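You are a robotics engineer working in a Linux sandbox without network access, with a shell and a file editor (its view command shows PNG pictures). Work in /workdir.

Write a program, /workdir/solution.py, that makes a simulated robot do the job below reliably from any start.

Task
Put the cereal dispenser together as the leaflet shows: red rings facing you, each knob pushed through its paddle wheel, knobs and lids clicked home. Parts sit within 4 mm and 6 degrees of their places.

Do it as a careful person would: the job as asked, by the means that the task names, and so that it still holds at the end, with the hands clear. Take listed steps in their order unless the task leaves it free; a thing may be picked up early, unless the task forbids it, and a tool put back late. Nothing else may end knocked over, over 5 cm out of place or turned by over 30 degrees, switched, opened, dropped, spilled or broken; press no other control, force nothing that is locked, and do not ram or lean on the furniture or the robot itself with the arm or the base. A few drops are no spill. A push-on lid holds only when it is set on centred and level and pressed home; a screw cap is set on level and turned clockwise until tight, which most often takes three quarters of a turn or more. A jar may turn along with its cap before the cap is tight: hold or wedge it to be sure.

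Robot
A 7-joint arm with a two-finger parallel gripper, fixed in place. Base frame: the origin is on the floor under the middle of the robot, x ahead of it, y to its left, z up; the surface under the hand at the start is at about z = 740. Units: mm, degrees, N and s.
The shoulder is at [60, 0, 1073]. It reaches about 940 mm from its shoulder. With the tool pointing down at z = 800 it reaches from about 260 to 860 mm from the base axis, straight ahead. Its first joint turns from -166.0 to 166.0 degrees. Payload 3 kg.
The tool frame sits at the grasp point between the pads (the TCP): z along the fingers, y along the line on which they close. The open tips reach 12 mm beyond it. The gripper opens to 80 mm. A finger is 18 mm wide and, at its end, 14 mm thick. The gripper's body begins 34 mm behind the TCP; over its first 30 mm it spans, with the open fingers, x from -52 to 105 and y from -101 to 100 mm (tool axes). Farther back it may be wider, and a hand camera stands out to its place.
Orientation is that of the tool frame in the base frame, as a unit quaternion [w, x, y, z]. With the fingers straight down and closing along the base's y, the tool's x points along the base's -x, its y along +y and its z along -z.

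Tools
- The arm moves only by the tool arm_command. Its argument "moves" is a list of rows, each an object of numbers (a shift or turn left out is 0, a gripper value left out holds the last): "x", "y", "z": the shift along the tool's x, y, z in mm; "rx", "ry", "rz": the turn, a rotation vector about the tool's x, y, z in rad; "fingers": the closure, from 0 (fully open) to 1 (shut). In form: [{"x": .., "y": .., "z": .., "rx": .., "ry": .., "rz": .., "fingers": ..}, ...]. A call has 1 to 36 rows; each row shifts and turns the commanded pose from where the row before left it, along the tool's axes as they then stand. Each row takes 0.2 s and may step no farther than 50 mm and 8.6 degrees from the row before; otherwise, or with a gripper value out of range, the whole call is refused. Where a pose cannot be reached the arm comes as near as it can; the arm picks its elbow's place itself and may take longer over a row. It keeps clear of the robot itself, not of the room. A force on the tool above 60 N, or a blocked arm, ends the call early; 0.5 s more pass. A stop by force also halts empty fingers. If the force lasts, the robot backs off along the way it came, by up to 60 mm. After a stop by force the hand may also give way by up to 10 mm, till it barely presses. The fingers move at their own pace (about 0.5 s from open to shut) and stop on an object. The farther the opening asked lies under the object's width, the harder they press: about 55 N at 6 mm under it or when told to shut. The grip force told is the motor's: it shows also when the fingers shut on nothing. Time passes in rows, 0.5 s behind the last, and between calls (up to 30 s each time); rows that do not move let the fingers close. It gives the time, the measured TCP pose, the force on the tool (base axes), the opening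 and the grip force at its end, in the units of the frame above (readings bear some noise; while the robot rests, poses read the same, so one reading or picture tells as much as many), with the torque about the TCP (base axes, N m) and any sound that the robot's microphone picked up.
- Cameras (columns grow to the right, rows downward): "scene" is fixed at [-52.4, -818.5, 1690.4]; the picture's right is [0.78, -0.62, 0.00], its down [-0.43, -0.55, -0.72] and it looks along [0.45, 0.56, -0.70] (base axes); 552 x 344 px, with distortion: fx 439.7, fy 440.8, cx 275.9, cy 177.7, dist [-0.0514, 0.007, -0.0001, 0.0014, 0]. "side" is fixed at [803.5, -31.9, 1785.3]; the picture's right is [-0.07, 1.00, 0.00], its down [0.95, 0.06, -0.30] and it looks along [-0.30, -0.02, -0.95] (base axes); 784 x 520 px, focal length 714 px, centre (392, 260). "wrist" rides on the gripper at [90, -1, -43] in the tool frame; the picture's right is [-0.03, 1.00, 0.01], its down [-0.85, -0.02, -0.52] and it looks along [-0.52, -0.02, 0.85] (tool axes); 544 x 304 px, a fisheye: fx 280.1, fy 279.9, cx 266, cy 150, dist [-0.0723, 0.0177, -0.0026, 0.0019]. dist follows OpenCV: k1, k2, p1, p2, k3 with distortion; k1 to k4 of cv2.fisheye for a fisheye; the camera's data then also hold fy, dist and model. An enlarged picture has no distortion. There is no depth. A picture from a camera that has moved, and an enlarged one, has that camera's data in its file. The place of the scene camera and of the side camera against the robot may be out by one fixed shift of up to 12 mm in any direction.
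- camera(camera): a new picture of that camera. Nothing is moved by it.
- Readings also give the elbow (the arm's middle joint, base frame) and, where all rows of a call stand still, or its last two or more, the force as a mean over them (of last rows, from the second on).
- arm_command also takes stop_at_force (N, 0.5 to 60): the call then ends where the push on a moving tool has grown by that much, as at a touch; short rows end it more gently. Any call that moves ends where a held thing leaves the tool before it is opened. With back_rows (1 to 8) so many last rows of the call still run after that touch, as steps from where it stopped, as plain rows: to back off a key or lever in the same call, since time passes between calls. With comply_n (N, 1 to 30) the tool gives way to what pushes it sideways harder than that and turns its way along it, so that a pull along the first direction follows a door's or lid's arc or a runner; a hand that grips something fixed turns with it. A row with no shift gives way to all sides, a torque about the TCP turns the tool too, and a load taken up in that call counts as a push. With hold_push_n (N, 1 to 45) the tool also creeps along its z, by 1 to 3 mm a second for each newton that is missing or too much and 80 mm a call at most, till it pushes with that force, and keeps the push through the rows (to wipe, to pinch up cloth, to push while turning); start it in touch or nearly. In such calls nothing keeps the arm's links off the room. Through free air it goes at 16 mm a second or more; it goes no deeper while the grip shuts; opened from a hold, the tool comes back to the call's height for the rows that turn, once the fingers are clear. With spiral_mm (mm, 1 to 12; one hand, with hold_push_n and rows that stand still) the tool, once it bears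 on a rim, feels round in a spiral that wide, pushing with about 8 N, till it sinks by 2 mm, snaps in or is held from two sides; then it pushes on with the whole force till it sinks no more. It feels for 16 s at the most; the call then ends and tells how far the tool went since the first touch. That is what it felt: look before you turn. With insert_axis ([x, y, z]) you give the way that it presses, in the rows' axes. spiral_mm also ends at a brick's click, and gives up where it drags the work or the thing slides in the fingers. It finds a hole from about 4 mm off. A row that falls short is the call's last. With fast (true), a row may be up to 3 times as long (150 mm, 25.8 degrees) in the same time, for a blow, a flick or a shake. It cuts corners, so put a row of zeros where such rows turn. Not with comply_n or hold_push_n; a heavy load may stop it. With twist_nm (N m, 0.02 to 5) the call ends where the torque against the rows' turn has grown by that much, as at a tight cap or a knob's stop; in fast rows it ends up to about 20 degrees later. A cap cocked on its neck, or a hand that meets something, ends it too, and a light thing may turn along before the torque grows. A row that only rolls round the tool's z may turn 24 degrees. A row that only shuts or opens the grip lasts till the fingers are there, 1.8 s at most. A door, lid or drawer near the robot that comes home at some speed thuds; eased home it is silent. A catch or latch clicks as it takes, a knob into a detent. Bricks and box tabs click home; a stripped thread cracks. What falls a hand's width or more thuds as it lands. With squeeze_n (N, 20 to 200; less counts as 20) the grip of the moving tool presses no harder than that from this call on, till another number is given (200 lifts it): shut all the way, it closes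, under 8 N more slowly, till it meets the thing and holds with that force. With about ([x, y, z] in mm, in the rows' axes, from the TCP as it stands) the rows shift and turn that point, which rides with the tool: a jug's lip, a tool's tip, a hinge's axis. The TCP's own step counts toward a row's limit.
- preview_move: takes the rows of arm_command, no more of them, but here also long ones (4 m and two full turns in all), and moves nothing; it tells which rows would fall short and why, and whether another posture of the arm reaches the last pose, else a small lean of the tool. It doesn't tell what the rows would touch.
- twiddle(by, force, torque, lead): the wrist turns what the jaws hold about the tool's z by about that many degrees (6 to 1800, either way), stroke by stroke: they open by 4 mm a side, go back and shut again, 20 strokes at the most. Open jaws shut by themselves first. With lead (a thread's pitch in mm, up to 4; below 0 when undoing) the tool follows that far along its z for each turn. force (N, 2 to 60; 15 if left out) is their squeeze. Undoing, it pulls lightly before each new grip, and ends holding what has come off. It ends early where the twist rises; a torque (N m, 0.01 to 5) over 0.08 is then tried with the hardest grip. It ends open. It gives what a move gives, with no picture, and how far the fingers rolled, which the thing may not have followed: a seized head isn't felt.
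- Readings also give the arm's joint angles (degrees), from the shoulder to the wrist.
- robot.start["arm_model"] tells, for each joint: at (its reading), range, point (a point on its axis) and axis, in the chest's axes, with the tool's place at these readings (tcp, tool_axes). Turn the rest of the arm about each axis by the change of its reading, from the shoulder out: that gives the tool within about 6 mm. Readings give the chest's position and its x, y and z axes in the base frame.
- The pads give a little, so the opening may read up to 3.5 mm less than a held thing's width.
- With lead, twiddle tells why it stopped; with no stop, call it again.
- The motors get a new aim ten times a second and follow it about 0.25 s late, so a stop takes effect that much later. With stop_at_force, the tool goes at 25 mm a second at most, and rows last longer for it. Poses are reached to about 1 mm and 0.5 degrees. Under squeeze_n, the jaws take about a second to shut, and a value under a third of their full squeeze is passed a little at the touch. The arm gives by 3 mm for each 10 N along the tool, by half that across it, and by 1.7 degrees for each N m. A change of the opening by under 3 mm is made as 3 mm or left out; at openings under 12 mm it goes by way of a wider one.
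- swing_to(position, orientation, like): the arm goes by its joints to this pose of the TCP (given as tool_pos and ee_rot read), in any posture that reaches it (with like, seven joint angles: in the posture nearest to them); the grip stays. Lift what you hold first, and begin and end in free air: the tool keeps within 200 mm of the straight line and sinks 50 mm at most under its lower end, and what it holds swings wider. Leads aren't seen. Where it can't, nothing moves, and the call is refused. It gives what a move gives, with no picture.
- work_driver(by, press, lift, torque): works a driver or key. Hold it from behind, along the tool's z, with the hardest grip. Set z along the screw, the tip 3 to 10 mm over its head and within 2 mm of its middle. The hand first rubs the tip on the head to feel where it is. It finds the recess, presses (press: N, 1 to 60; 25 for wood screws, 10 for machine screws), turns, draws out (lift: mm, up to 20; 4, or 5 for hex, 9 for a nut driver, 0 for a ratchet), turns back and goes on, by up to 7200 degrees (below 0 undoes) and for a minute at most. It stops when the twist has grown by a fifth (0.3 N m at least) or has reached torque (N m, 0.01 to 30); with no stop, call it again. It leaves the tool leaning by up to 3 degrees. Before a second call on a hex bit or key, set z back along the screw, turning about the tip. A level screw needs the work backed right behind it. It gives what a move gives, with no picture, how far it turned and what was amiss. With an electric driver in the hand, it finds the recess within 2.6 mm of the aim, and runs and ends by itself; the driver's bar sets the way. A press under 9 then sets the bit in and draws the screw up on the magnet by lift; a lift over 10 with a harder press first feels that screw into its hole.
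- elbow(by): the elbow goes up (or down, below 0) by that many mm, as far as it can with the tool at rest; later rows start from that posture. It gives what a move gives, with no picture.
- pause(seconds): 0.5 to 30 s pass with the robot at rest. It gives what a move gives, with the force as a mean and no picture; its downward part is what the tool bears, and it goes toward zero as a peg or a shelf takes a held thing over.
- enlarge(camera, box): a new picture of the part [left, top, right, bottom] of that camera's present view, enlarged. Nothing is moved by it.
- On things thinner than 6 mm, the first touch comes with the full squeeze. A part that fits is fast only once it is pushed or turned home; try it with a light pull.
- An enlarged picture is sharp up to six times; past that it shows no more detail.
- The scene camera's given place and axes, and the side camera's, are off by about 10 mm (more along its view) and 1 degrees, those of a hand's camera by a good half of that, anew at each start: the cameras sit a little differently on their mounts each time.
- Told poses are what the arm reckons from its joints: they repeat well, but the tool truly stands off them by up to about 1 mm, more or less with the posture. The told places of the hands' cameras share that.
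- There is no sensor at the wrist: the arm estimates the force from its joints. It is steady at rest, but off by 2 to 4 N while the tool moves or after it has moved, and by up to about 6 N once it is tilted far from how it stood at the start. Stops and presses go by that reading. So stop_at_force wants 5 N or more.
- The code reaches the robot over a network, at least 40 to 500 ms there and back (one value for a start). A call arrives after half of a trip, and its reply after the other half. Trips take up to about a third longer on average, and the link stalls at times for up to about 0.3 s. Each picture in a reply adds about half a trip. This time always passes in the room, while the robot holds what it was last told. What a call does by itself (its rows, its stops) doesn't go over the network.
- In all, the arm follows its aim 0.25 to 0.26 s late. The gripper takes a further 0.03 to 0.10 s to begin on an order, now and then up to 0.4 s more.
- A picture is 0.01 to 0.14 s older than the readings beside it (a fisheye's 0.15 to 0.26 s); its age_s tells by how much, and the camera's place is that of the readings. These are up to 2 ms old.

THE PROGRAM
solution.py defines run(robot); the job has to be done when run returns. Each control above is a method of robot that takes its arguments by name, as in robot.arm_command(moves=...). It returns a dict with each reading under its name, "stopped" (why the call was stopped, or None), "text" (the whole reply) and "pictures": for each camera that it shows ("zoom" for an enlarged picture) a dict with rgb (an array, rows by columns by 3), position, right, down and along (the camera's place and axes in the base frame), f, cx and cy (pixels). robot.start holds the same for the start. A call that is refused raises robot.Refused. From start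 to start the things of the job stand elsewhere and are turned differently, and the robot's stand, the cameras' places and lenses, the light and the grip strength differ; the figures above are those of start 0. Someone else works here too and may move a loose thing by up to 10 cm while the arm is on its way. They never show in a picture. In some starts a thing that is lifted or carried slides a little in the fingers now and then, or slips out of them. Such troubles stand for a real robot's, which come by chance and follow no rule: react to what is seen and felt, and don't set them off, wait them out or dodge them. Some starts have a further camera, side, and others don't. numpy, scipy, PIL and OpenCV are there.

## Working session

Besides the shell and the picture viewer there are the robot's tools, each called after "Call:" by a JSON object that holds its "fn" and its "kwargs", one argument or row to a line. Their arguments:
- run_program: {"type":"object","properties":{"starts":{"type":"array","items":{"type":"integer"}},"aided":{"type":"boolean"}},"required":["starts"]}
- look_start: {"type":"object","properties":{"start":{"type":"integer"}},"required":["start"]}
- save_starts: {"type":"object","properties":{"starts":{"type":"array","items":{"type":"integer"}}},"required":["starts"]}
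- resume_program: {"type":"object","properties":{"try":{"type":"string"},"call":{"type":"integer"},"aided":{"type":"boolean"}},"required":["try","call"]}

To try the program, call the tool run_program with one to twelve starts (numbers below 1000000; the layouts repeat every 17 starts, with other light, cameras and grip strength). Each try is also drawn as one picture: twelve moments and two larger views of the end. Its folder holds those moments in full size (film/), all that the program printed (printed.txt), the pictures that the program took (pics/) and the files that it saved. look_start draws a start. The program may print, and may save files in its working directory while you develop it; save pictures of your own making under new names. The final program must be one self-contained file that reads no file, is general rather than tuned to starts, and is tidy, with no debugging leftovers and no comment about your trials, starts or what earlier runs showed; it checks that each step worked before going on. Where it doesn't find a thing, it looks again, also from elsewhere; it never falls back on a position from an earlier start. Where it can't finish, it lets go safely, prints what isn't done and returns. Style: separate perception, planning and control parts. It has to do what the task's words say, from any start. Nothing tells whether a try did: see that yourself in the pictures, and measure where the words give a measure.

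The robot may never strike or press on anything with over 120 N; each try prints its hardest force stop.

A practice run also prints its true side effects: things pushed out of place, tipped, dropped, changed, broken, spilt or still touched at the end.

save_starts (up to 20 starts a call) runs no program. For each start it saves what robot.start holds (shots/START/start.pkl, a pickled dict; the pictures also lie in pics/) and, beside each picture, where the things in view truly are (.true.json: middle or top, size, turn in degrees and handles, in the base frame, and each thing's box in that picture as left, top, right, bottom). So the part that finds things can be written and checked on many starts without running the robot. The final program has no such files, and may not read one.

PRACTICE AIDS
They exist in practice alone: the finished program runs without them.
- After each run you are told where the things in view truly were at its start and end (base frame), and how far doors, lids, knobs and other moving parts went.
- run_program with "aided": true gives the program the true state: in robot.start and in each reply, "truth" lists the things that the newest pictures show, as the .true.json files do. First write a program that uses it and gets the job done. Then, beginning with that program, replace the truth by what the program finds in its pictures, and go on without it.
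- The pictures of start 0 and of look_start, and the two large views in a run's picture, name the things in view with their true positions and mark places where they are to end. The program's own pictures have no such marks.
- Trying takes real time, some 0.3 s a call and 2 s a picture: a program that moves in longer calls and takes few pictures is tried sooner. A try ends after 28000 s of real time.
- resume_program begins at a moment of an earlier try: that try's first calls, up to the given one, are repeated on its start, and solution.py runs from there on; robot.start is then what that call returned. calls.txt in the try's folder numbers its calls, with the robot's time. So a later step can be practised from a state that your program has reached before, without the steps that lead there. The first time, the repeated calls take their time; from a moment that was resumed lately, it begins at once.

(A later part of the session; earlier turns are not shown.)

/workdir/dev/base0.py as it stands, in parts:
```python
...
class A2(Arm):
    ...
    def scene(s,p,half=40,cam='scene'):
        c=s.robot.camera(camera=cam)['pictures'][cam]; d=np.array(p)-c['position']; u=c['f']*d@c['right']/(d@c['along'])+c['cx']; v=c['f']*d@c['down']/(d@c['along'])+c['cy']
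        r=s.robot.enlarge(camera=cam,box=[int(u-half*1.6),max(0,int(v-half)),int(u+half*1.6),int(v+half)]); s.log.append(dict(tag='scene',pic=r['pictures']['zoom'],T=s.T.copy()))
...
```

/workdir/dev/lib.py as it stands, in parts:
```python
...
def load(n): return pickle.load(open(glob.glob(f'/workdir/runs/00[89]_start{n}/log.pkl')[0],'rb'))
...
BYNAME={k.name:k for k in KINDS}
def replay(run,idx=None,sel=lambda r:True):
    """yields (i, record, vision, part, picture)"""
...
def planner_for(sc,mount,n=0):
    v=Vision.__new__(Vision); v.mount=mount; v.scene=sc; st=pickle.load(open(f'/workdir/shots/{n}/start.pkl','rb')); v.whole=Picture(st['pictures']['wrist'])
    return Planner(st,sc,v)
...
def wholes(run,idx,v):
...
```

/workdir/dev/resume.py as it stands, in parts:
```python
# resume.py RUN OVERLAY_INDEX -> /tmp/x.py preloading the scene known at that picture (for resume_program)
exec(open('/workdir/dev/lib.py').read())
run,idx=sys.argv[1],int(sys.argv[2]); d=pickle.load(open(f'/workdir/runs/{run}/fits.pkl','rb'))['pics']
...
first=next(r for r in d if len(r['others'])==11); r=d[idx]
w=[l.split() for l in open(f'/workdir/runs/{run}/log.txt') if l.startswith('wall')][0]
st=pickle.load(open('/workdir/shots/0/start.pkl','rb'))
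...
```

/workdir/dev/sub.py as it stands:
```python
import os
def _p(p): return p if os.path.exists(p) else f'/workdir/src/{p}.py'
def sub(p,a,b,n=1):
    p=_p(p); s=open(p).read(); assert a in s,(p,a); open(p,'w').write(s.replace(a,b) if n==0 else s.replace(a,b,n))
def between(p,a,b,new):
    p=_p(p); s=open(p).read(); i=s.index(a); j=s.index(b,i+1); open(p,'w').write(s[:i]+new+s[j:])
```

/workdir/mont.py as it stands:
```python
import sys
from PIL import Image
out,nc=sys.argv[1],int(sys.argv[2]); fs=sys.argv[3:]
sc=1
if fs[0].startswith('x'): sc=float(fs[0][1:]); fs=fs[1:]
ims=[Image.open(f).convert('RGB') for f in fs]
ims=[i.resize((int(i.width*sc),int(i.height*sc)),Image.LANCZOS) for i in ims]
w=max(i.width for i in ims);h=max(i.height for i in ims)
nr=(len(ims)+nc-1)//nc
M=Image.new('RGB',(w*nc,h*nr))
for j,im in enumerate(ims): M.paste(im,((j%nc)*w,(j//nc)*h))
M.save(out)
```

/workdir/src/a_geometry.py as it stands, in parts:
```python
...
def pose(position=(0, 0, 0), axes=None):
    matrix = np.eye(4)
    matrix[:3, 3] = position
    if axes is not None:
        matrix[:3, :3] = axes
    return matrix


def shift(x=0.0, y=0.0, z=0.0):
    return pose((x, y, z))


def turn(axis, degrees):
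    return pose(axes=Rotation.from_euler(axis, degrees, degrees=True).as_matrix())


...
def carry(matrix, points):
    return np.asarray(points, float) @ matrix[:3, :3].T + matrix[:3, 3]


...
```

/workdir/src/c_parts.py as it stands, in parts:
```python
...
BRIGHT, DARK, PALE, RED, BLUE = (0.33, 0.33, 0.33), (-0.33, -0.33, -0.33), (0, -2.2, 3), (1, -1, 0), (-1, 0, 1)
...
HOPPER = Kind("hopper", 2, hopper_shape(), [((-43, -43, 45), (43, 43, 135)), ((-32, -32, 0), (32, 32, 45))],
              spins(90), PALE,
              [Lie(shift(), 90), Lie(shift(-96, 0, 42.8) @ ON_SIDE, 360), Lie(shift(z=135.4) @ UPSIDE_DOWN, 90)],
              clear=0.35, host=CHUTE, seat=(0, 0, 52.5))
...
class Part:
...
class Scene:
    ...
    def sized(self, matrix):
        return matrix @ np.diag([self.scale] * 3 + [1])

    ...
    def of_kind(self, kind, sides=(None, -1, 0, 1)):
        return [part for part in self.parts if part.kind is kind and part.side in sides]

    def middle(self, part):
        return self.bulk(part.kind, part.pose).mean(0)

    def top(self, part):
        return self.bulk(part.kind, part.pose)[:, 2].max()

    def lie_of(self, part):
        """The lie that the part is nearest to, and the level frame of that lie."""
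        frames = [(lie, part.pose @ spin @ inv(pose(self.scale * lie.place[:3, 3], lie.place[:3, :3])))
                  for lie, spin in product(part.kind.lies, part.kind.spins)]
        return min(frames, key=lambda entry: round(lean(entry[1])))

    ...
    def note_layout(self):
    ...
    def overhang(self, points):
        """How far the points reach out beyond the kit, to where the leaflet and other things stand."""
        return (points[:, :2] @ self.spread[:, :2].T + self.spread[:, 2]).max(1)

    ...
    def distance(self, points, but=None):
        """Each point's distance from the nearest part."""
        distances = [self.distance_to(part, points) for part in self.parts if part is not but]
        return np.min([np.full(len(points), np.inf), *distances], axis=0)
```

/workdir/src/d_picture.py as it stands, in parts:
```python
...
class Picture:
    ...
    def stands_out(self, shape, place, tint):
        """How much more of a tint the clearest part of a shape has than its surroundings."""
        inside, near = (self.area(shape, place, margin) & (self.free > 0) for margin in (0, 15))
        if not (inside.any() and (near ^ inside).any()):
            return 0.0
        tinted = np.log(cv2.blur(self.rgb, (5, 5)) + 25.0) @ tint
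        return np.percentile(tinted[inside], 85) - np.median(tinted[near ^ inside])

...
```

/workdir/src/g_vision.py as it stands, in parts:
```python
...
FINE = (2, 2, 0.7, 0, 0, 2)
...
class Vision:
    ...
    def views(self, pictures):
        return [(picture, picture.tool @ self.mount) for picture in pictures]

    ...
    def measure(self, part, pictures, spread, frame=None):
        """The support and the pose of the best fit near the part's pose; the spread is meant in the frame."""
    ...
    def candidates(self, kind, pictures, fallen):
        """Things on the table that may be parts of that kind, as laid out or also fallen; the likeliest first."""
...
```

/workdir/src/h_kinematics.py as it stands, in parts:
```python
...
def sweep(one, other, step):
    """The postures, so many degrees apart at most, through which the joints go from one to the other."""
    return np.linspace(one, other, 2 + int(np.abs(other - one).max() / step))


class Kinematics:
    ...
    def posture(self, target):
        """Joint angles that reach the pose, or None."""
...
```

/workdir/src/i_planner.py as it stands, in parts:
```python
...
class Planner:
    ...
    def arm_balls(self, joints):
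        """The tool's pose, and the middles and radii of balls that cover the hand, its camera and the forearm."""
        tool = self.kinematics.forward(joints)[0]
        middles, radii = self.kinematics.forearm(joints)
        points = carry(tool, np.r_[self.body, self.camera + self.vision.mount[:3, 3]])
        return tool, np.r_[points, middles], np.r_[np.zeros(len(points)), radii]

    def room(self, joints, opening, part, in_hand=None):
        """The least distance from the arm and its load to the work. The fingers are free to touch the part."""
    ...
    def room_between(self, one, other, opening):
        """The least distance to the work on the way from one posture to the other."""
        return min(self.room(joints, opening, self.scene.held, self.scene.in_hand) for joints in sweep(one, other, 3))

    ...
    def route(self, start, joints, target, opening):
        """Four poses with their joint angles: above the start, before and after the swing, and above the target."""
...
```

View /tmp/m.png

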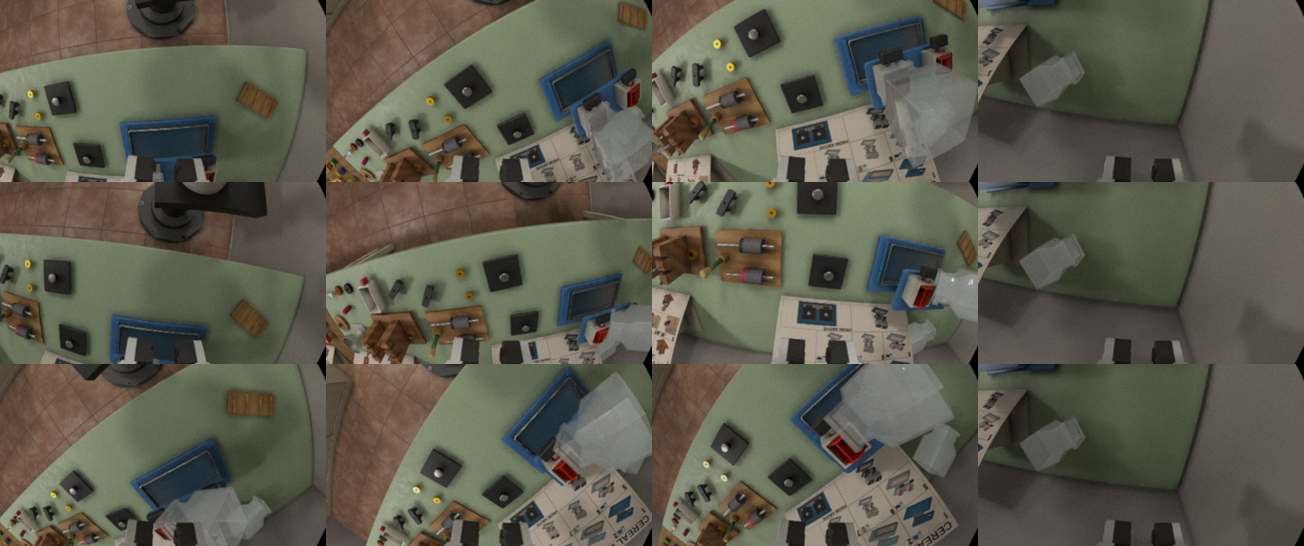

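```bash
cd /workdir && cat dev/lib.py | head -60; cat src/h_kinematics.py; cat runs/063_start220/pics/730_wrist.json | head -c 900
```

```text
import glob,pickle,time,sys
for f in sorted(glob.glob('/workdir/src/*.py')): exec(compile(open(f).read(),f,'exec'))
np.set_printoptions(precision=2,suppress=True,linewidth=200)
NAMES={'dispenser stand':STAND,'crumb tray':TRAY,'chute':CHUTE,'paddle wheel':WHEEL,'wing knob':KNOB,'clear hopper':HOPPER,'square lid':LID}
def load(n): return pickle.load(open(glob.glob(f'/workdir/runs/00[89]_start{n}/log.pkl')[0],'rb'))
def true_scene(truth):
    sc=Scene(); st=[t for t in truth if t['name']=='dispenser stand'][0]
    sc.table=st['foot_top_z'][0]; sc.scale=st['size'][0]/250
    for t in truth:
        k=NAMES.get(t['name'])
        if not k: continue
        P=upright([*t['centre'][:2],sc.table+k.lies[0].place[2,3]*sc.scale],t['yaw']+90)
        if k is KNOB: P=P@shift(-29.5*sc.scale)
        sc.parts.append(Part(k,P))
    return sc
def overlay(im,sight,values,col=(0,255,255),k=1):
    p,_=sight.visible(sight.place(values),1.5)
    for u in sight.picture.project(carry(sight.place(values),p)):
        cv2.circle(im,tuple(np.rint(((u+.5)*k-.5)*16).astype(int)),8,col,-1,cv2.LINE_AA,4)
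    return im
BYNAME={k.name:k for k in KINDS}
def replay(run,idx=None,sel=lambda r:True):
    """yields (i, record, vision, part, picture)"""
    d=pickle.load(open(f'/workdir/runs/{run}/fits.pkl','rb')); whole=Picture(d['whole'])
    for i,r in enumerate(d['pics']):
        if (idx is not None and i not in idx) or not sel(r): continue
        data=dict(r['data'],rgb=cv2.imdecode(r['png'],1)); p=Picture(data,None if data.get('model')=='fisheye' else whole); p.tool=r['tool']; p.fingers=r['fingers']
        for pl in p.fingers: p.cover(FINGER_BULK,inv(r['mount'])@pl)
        v=Vision.__new__(Vision); v.mount=r['mount']; v.whole=whole; v.scene=sc=Scene(); sc.scale=r['scale']; sc.table=r['table']
        part=Part(BYNAME[r['kind']],r['pose'],0 if r['kind']=='stand' else None); sc.parts=[Part(BYNAME[n],P,s) for n,P,s in r['others']]+[part]
        yield i,r,v,part,p
def draw(v,part,p,poses):
    cam=p.tool@v.mount; im=p.rgb[...,::-1].copy()
    for P,col in zip(poses,((0,255,255),(0,0,255),(255,255,0))):
        pl=v.scene.sized(inv(cam)@P); pts,_=Sight(p,part.kind.shape,None,v.scene.in_the_way(part,cam)).visible(pl,8*norm(pl[:3,3])/p.focal)
        for u in p.project(carry(pl,pts)): cv2.circle(im,tuple(np.rint(u*16).astype(int).tolist()),12,col,-1,cv2.LINE_AA,4)
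    return im
def planner_for(sc,mount,n=0):
    v=Vision.__new__(Vision); v.mount=mount; v.scene=sc; st=pickle.load(open(f'/workdir/shots/{n}/start.pkl','rb')); v.whole=Picture(st['pictures']['wrist'])
    return Planner(st,sc,v)
def why(pl,T,g,part):
    sc=pl.scene; q=pl.kinematics.posture(T)
    if q is None: return 'noIK'
    if pl.above(T,HOVER)[0] is None: return 'noIKhover'
    m,r=pl.kinematics.forearm(q)
    sets=dict(body=(carry(T,pl.body[pl.body[:,0]>-35]),0),block=(carry(T,pl.body[pl.body[:,0]<-35]),0),cam=(carry(T,pl.camera+pl.vision.mount[:3,3]),0),arm=(m,r),fing=(np.concatenate([carry(T@p,FINGER_BULK.triangles[:,0]) for p in finger_places(g.opening)]),0))
    o=[f'{n}-{p.kind.name[-5:]}' for n,(P,r) in sets.items() for p in sc.parts if p is not part and (sc.distance_to(p,P)-r).min()<2]
    o+=[n+'-table' for n in('body','block','cam') if sets[n][0][:,2].min()<sc.table+2]
    return '+'.join(o) or 'ok'
import json
def wholes(run,idx,v):
    out=[]; st=pickle.load(open(f'/workdir/runs/{run}/fits.pkl','rb')); r=st['pics'][0]
    told_mount=inv(r['tool'])@Picture(dict(r['data'],rgb=np.zeros((9,9,3)))).told
    for i in idx:
        f=f'/workdir/runs/{run}/pics/{i:03d}_wrist'; d=json.load(open(f+'.json')); d['rgb']=cv2.imread(f+'.png')[...,::-1]
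        p=Picture(d); p.tool=p.told@inv(told_mount)
        for pl in finger_places(14): p.cover(FINGER_BULK,inv(v.mount)@pl)
        out.append(p)
    return out
# ======================================================================================================
# Planning
# ======================================================================================================

def hand(position, yaw=0.0, pitch=0.0):
    """A tool pose with the fingers down. The camera trails the heading yaw; pitch swings the tips ahead."""
    return upright(position, yaw) @ turn("y", 180 - pitch)


def sweep(one, other, step):
    """The postures, so many degrees apart at most, through which the joints go from one to the other."""
    return np.linspace(one, other, 2 + int(np.abs(other - one).max() / step))


class Kinematics:
    """The arm's joints: where they put the tool, and a posture with the elbow up for a pose."""

    def __init__(self, reading):
        model = reading["arm_model"]
        chest = pose(reading["chest position"], np.transpose(reading["chest axes"]))
        self.zero = np.array(model["at"])
        self.points = carry(chest, model["point"])
        self.axes = unit(np.array(model["axis"]) @ chest[:3, :3].T)
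        self.tool = chest @ pose(model["tcp"], np.transpose(model["tool_axes"]))
        self.low, self.high = np.transpose(model["range"]) + np.array([[5], [-5]])
        self.low[1:4], self.high[2:4] = (-62, -55, 36), (55, 169)  # the elbow stays up, neither stretched nor folded

    def forward(self, joints):
        """The tool's pose, and a point and the direction of each joint's axis."""
        link, points, axes = np.eye(4), [], []
        for point, axis, angle in zip(self.points, self.axes, joints - self.zero):
            points.append(carry(link, point))
            axes.append(link[:3, :3] @ axis)
            spin = cv2.Rodrigues(axis * np.radians(angle))[0]
            link = link @ pose(point - spin @ point, spin)
        return link @ self.tool, np.array(points), np.array(axes)

    def posture(self, target):
        """Joint angles that reach the pose, or None."""
        azimuth = bearing(target[:3, 3] - self.points[0])
        middle = (self.low[6] + self.high[6]) / 2
        roll = middle + wrap(azimuth - bearing(target[:3, 1]) + 90 - middle)
        easy = np.clip([azimuth, 10, 0, 115, 0, 55, roll], self.low + 1, self.high - 1)
        pull = np.array([0.002, 0.002, 0.03, 0.002, 0.01, 0.002, 0.002])

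        def misses(joints):
            tool = self.forward(joints)[0]
            twist = cv2.Rodrigues(tool[:3, :3] @ target[:3, :3].T)[0].ravel()
            return np.r_[tool[:3, 3] - target[:3, 3], 200 * twist, pull * (joints - easy)]

        def slopes(joints):
            tool, points, axes = self.forward(joints)
            return np.r_[np.radians(np.c_[np.cross(axes, tool[:3, 3] - points), 200 * axes].T), np.diag(pull)]

        for swivel in (0, 80, -80):
            guess = easy + swivel * np.array([0, 0, 0, 0, 1, 0, 0])
            guess[6] = np.clip(middle + wrap(roll - swivel - middle), self.low[6] + 1, self.high[6] - 1)
            best = least_squares(misses, guess, slopes, (self.low, self.high), ftol=1e-3, max_nfev=50)
            if norm(best.fun[:6]) < 1.0:
                return best.x
            if best.x[3] < self.low[3] + 2:
                break
        return None

    def forearm(self, joints):
        """Balls that cover the forearm and the wrist: their middles and radii."""
        _, points, axes = self.forward(joints)
        wrist, along, across = points[5], axes[4], axes[5]
        last = points[6] + axes[6] * ((wrist - points[6]) @ axes[6])
        middles = [wrist, wrist + 78 * across, wrist + 80 * across - 75 * along, wrist + 45 * across - 150 * along,
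                   wrist - 230 * along, last - 35 * axes[6], last + 25 * axes[6], last + 70 * axes[6]]
        return np.array(middles), np.array([55, 55, 45, 55, 60, 52, 52, 48])
```

```bash
cd /workdir && P=runs/063_start220/pics; ls $P | grep png | awk -F_ '$1>668 && $1<741' | tr '\n' ' '; python3 mont.py /tmp/m.png 3 x0.7 $P/{652,672,677,730,734,737}_wrist.png
```

```text
672_wrist.png 677_wrist.png 682_wrist.png 687_zoom.png 690_zoom.png 695_zoom.png 698_zoom.png 703_zoom.png 706_zoom.png 710_zoom.png 715_zoom.png 722_zoom.png 725_zoom.png 730_wrist.png 734_wrist.png 737_wrist.png 740_wrist.png 
```

View /tmp/m.png

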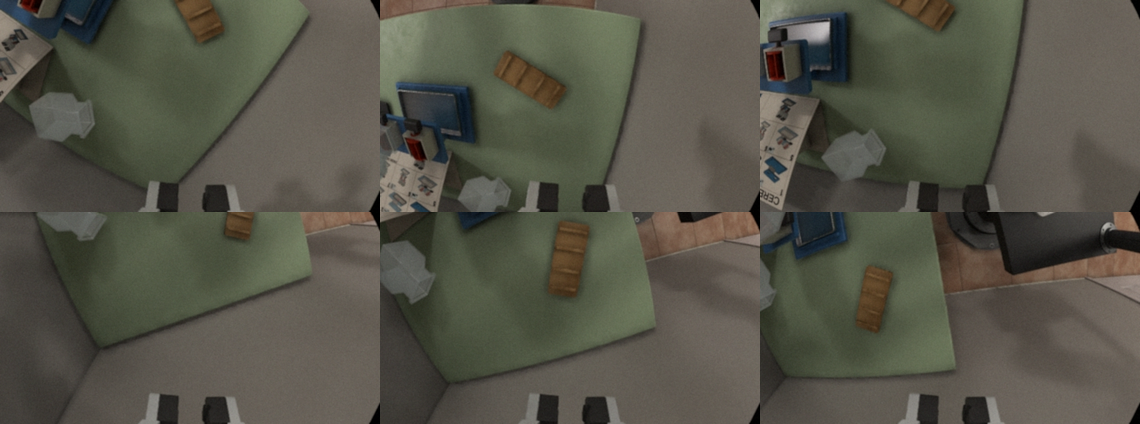

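```bash
cd /workdir && cat > /tmp/t.py <<'EOF'
exec(open('/workdir/dev/lib.py').read())
run='063_start220'
R={i:(r,v,part,p) for i,r,v,part,p in replay(run,range(122,142))}
r,v,part,p=R[129]; sc=v.scene; sc.parts.remove(part); sc.wall=turn('z',-7.5)@shift(y=477)
pl=planner_for(sc,v.mount)
W=wholes(run,[682,730,740,743,746],v)
seq=[W[0].tool]+[R[i][0]['tool'] for i in range(128,138)]+[w.tool for w in W[1:]]
hop=sc.of_kind(HOPPER)[0]; print(hop.pose[:3,3],sc.top(hop),sc.scale)
for a,b in zip(seq,seq[1:]):
    qa=pl.kinematics.posture(a)
    first,before,after,last=pl.route(a,qa,b,14)
    rooms=[pl.room(q,14,None) for q in sweep(before[1],after[1],1)]
    k=int(np.argmin(rooms)); q=sweep(before[1],after[1],1)[k]; T,m,rad=pl.arm_balls(q); d=sc.distance(m)-rad
    print(before[0][:3,3].round(),after[0][:3,3].round(),'room',round(min(rooms)),'at',T[:3,3].round(),'body',round(d.min()),carry(inv(T),m[d.argmin()]).round(),(after[1]-before[1]).round())
EOF
python3 /tmp/t.py
```

```text
[ 556.5  -180.6   900.33] 1046.1437217954208 1.0801331045746838
[ 781.  177. 1101.] [ 594. -273. 1094.] room 42 at [ 621. -250. 1098.] body 85 [105.   0. -34.] [-40. -34.  -0.  53.  -1. -21.  42.]
[ 594. -273. 1094.] [ 524. -369. 1034.] room 40 at [ 538. -354. 1045.] body 40 [ 26. 102. -34.] [-12.   1.   0.   7.   1.  -9. -82.]
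[ 524. -369. 1085.] [ 318.  155. 1085.] room 30 at [ 545. -196. 1090.] body 71 [-52. -30. -34.] [ 64. -33.  -0.  33.   8.  28.  36.]
[ 318.  155. 1025.] [ 311.  176. 1025.] room 218 at [ 317.  158. 1024.] body 218 [ -26. -102.  -34.] [  9.   2.   0.  -2.  -8.   1. -14.]
[ 311.  176. 1085.] [ 490. -452. 1085.] room 32 at [ 553. -226. 1092.] body 74 [-26.  39. -34.] [-81.  37.  -0. -39.  -1. -26.  57.]
[ 490. -452. 1060.] [ 402. -491. 1060.] room 133 at [ 490. -452. 1060.] body 133 [105. -36. -34.] [ -9.  -5.   0.   6.   1.  -2. -79.]
[ 402. -491. 1060.] [ 202.  253. 1034.] room 24 at [ 524. -251. 1081.] body 69 [ 33.  30. -34.] [116. -56.   0.  56.  -1.   0.  93.]
[ 202.  253. 1034.] [ 269.  244. 1023.] room 306 at [ 269.  244. 1023.] body 306 [  26. -102.  -34.] [-12.  13.  -0.  -8.   0.   1. -78.]
[ 269.  244. 1053.] [ 499. -493. 1053.] room 24 at [ 591. -240. 1081.] body 69 [ 26.  24. -34.] [-98.  57.  -0. -61.  -0.  -3.  64.]
[ 499. -493. 1034.] [ 411. -530. 1034.] room 163 at [ 499. -493. 1034.] body 163 [105. -36. -34.] [ -8.  -5.   0.   7.   1.  -3. -79.]
[ 411. -530. 1034.] [ 686.  189. 1156.] room 54 at [ 648. -276. 1085.] body 74 [ 26. 102. -34.] [ 74.   4.  -0. -25.  -3.  26. -17.]
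[ 686.  189. 1156.] [ 346. -126. 1076.] room 75 at [ 473.  -82. 1122.] body 95 [-52. -45. -34.] [-38. -50.   0.  67.  -2.  -1.  24.]
[ 346. -126. 1076.] [ 244. -424. 1096.] room 110 at [ 350. -182. 1080.] body 110 [-52. -15. -34.] [-45.  16.  -0. -15.   2. -17. -26.]
[ 244. -424. 1096.] [ 459. -427. 1095.] room 136 at [ 459. -427. 1095.] body 136 [-26. 102. -34.] [ 19.  21.  -0. -25.   1.   3.   4.]
```

```bash
cd /workdir && cat > /tmp/e.py <<'EOF'
exec(open('/workdir/dev/sub.py').read())
between('i_planner','    def room_between','    def can_swing','''    def room_between(self, one, other, opening):
        """The least distance to the work on the way from one posture to the other; less what a long swing may stray."""
        return min(self.room(joints, opening, self.scene.held, self.scene.in_hand)
                   - 0.6 * np.abs(joints - [one, other])[:, :4].max(1).min() for joints in sweep(one, other, 3))

''')
EOF
python3 /tmp/e.py; ls shots | sort -n | tr '\n' ' '; cat > /tmp/t.py <<'EOF'
exec(open('/workdir/dev/lib.py').read())
import json
for n in range(0,20):
    T={}
    for f in glob.glob(f'/workdir/shots/{n}/pics/*.true.json'):
        d=json.load(open(f)); d=d if isinstance(d,list) else d.get('things',d)
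        for t in d: T[(t['name'],tuple(np.round(t['centre'])))]=t
    if n==0: print(sorted(set(k[0] for k in T)))
    st=[t for t in T.values() if t['name']=='dispenser stand']
    if not st: continue
    st=st[0]; lf=[t for t in T.values() if 'leaf' in t['name'] or 'card' in t['name']]
    print(n,np.round(st['centre'][:2]),round(st['yaw']),[(np.round(np.array(t['centre'])-st['centre']).tolist(),np.round(t['size']).tolist(),round(t['yaw'])) for t in lf])
EOF
python3 /tmp/t.py
```

```text
0 1 2 3 4 5 6 7 8 9 10 11 12 13 14 15 16 17 18 19 20 21 22 23 24 25 26 27 28 29 30 31 32 33 37 48 49 ['chute', 'clear hopper', 'crumb tray', 'dispenser stand', 'paddle wheel', 'square lid', 'wheel rest', 'wing knob']
0 [ 599. -103.] -96 []
1 [699. 112.] -76 []
2 [522. 242.] -83 []
3 [745. -10.] 76 []
4 [694.  72.] -75 []
5 [624. 184.] -90 [([251.0, -173.0, 72.0], [418.0, 192.0, 264.0], -80)]
6 [701.  -6.] -99 []
7 [736.  99.] -107 []
8 [564. 233.] -81 []
9 [550.  95.] -78 []
10 [672. 229.] -121 []
11 [654. -87.] -86 []
12 [665.  16.] -83 []
13 [594.  79.] -95 []
14 [779.  70.] 107 []
15 [521. 123.] 99 [([278.0, -191.0, 88.0], [448.0, 205.0, 283.0], -88)]
16 [ 563. -120.] -98 []
17 [ 599. -103.] -96 []
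18 [699. 111.] -76 []
19 [522. 242.] -83 []
```

```bash
cd /workdir && python3 mont.py /tmp/m.png 5 x0.55 $(for n in $(seq 0 16); do ls shots/$n/pics/*scene.png; done)
```

```text
(no output)
```

View /tmp/m.png

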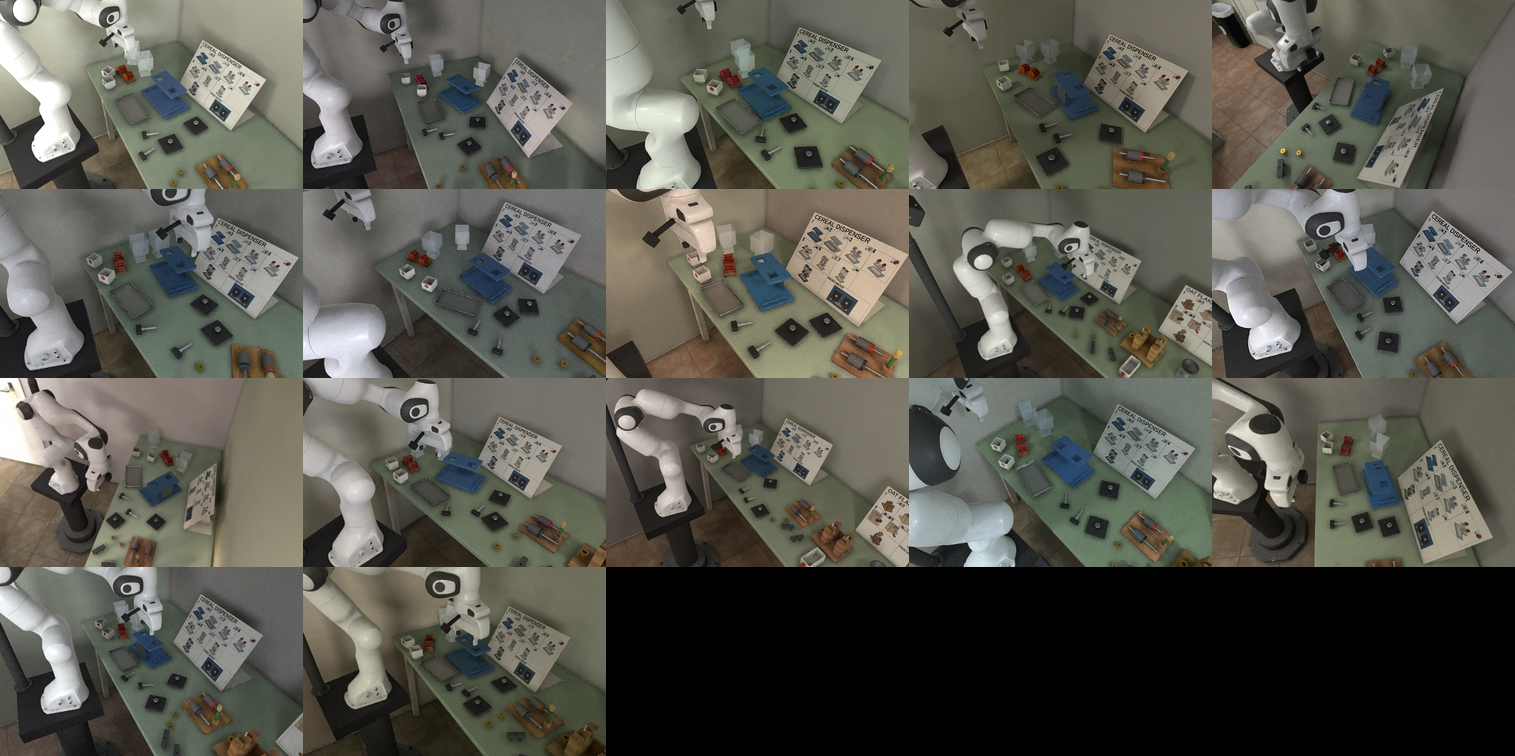

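```bash
cd /workdir && grep -A12 'def stands_out' src/d_picture.py; ls runs/063_start217/pics | grep wrist.png | sed 's/_wrist.png//' | tr '\n' ' '; sed -n 430,585p runs/063_start217/log.txt | grep 'hopper sup' | sed 's/\[[^]]*\] at//' | tr '\n' ';' | sed 's/  */ /g; s/hopper sup//g' | cut -c1-600; cat > /tmp/t.py <<'EOF'
exec(open('/workdir/dev/lib.py').read())
def setup(run,idx):
    (i,r,v,part,p),=replay(run,[idx]); sc=v.scene; sc.parts.remove(part)
    w=[l.split() for l in open(f'/workdir/runs/{run}/log.txt') if l.startswith('wall')][0]; sc.wall=turn('z',float(w[1]))@shift(y=float(w[3]))
    d=pickle.load(open(f'/workdir/runs/{run}/fits.pkl','rb'))['pics']; first=next(r for r in d if len(r['others'])==11)
    now=sc.parts; sc.parts=[Part(BYNAME[n],P,s) for n,P,s in first['others']]+[Part(BYNAME[first['kind']],first['found'])]; sc.note_layout(); sc.parts=now
    return v,sc,part,r
EOF
sed -n '2,$p' /tmp/t.py >> dev/lib.py; cat > /tmp/t.py <<'EOF'
exec(open('/workdir/dev/lib.py').read())
v,sc,_,_=setup('063_start220',129); W=wholes('063_start220',[652,656,659,662,665,668,672,677,682],v)
print(sc.overhang(np.array([[852,-10,780]])))
oh=sc.overhang; sc.overhang=lambda p:oh(p)-120
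t=time.time()
for c in v.candidates(HOPPER,W,True)[:8]:
    print(sc.middle(c).round(),HOPPER.lies.index(sc.lie_of(c)[0]),round(v.measure(c,W,FINE)[0],2),np.round([p.stands_out(HOPPER.shape,sc.sized(inv(cam)@c.pose),PALE) for p,cam in v.views(W)],2))
print(time.time()-t)
EOF
python3 /tmp/t.py
```

```text
    def stands_out(self, shape, place, tint):
        """How much more of a tint the clearest part of a shape has than its surroundings."""
        inside, near = (self.area(shape, place, margin) & (self.free > 0) for margin in (0, 15))
        if not (inside.any() and (near ^ inside).any()):
            return 0.0
        tinted = np.log(cv2.blur(self.rgb, (5, 5)) + 25.0) @ tint
        return np.percentile(tinted[inside], 85) - np.median(tinted[near ^ inside])

    def tones(self, pixels, blur):
        """Logarithmic colours at a grid of pixels, so that contrast does not depend on the light."""
        if blur not in self._tones:
            smooth = cv2.GaussianBlur(self.rgb.astype(np.float32), (0, 0), blur)
            self._tones[blur] = np.log(smooth + 25)
000 004 008 011 037 041 044 048 051 055 1039 1061 1065 1068 1071 1074 1077 1081 1086 1091 1132 1137 1141 1144 1147 1150 1154 1159 1165 1215 1236 1240 1243 1246 1249 1252 1256 1261 1266 1309 1314 1318 1321 1324 1327 1331 1336 1341 1381 1384 1387 1390 1393 1396 1400 1405 1410 274 340 344 348 351 354 357 361 604 634 638 642 645 648 652 655 659 664 669 710 714 719 723 726 729 732 736 741 746 788 791 794 797 800 803 806 810 815 820 864 886 890 893 896 899 902 906 911 916 955 960 964 967 971 974 978 983 988  o116  0.59 [591.8 22. 888. ] -5.1; o118  0.16 [727.6 199.5 737.8] 0.1; o124  0.30 [ 500.1 -475.8 781.3] 83.9; o126  0.27 [277.8 424.9 781.6] 174.5; o128  0.29 [222.4 382.4 781.5] -95.9; o130  0.37 [243.5 148.1 737.9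] -5.7; o132  0.30 [598.9 294. 780.5] 148.9; o134  0.28 [280.1 433.6 780.4] 173.7; o136  0.27 [ 522.7 -476. 781.4] 84.9; o138  0.30 [243.4 -36.8 781.2] 83.7; o140  0.33 [201.3 382.9 737.4] 84.3; o142  0.25 [256.7 377.5 781.1] -95.7; o144  0.24 [302.6 434.9 781.8] 174.3; o146  0.27 [171.2 444.6 781.4] -5.4; o148  0.35 [253.1 12.2 737.5] 84.2; o150  0.25 [ 229.9 -157.1 781.4] 85.4; o
[153.58]
[851.  -8. 787.] 1 0.62 [0.68 0.65 0.63 0.   0.1  0.12 0.68 0.66 0.73]
[ 605. -391.  787.] 1 0.32 [ 0.14  0.31 -0.03  0.36  0.3   0.37 -0.07  0.24  0.  ]
[ 735. -405.  787.] 1 0.29 [0.   0.17 0.   0.37 0.07 0.09 0.19 0.12 0.02]
[270. 150. 815.] 2 0.29 [ 0.    0.01  0.04  0.17  0.    0.   -0.02  0.    0.  ]
[ 474. -535.  812.] 0 0.27 [0.   0.   0.   0.1  0.15 0.09 0.   0.   0.  ]
[292. 296. 787.] 1 0.25 [0.   0.12 0.17 0.07 0.   0.   0.19 0.   0.  ]
[ 481. -575.  787.] 1 0.25 [0.   0.   0.   0.12 0.12 0.14 0.   0.   0.  ]
[ 706. -511.  787.] 1 0.24 [0.   0.   0.   0.44 0.36 0.46 0.01 0.   0.  ]
39.17635774612427
```

```bash
cd /workdir && sed -i "s/063_start220',129/063_start217',124/; s/063_start220',\[[0-9,]*\]/063_start217',[634,638,642,645,648,652,655,659,664,669]/; s/852,-10/850,250/; s/oh(p)-120/oh(p)-150/; s/\[:8\]/[:4]/" /tmp/t.py; python3 /tmp/t.py;  P=runs/063_start217/pics; Q=runs/063_start218; python3 mont.py /tmp/m.png 3 x0.8 $P/{634,664,669}_wrist.png $(ls $Q/pics/*wrist.png | tail -3)
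```

```text
[116.78]
[932. 133. 808.] 2 0.69 [0.69 0.66 0.67 0.6  0.   0.14 0.13 0.69 0.71 0.66]
[557.  43. 799.] 1 0.31 [0.52 0.   0.53 0.51 0.62 0.21 0.26 0.51 0.45 0.23]
[ 507. -413.  781.] 1 0.27 [-0.56  0.    0.03 -0.33  0.45  0.51  0.44 -0.44  0.    0.  ]
[265. 440. 781.] 1 0.28 [ 0.    0.    0.12  0.17  0.38  0.    0.   -0.05  0.    0.  ]
44.143128633499146
```

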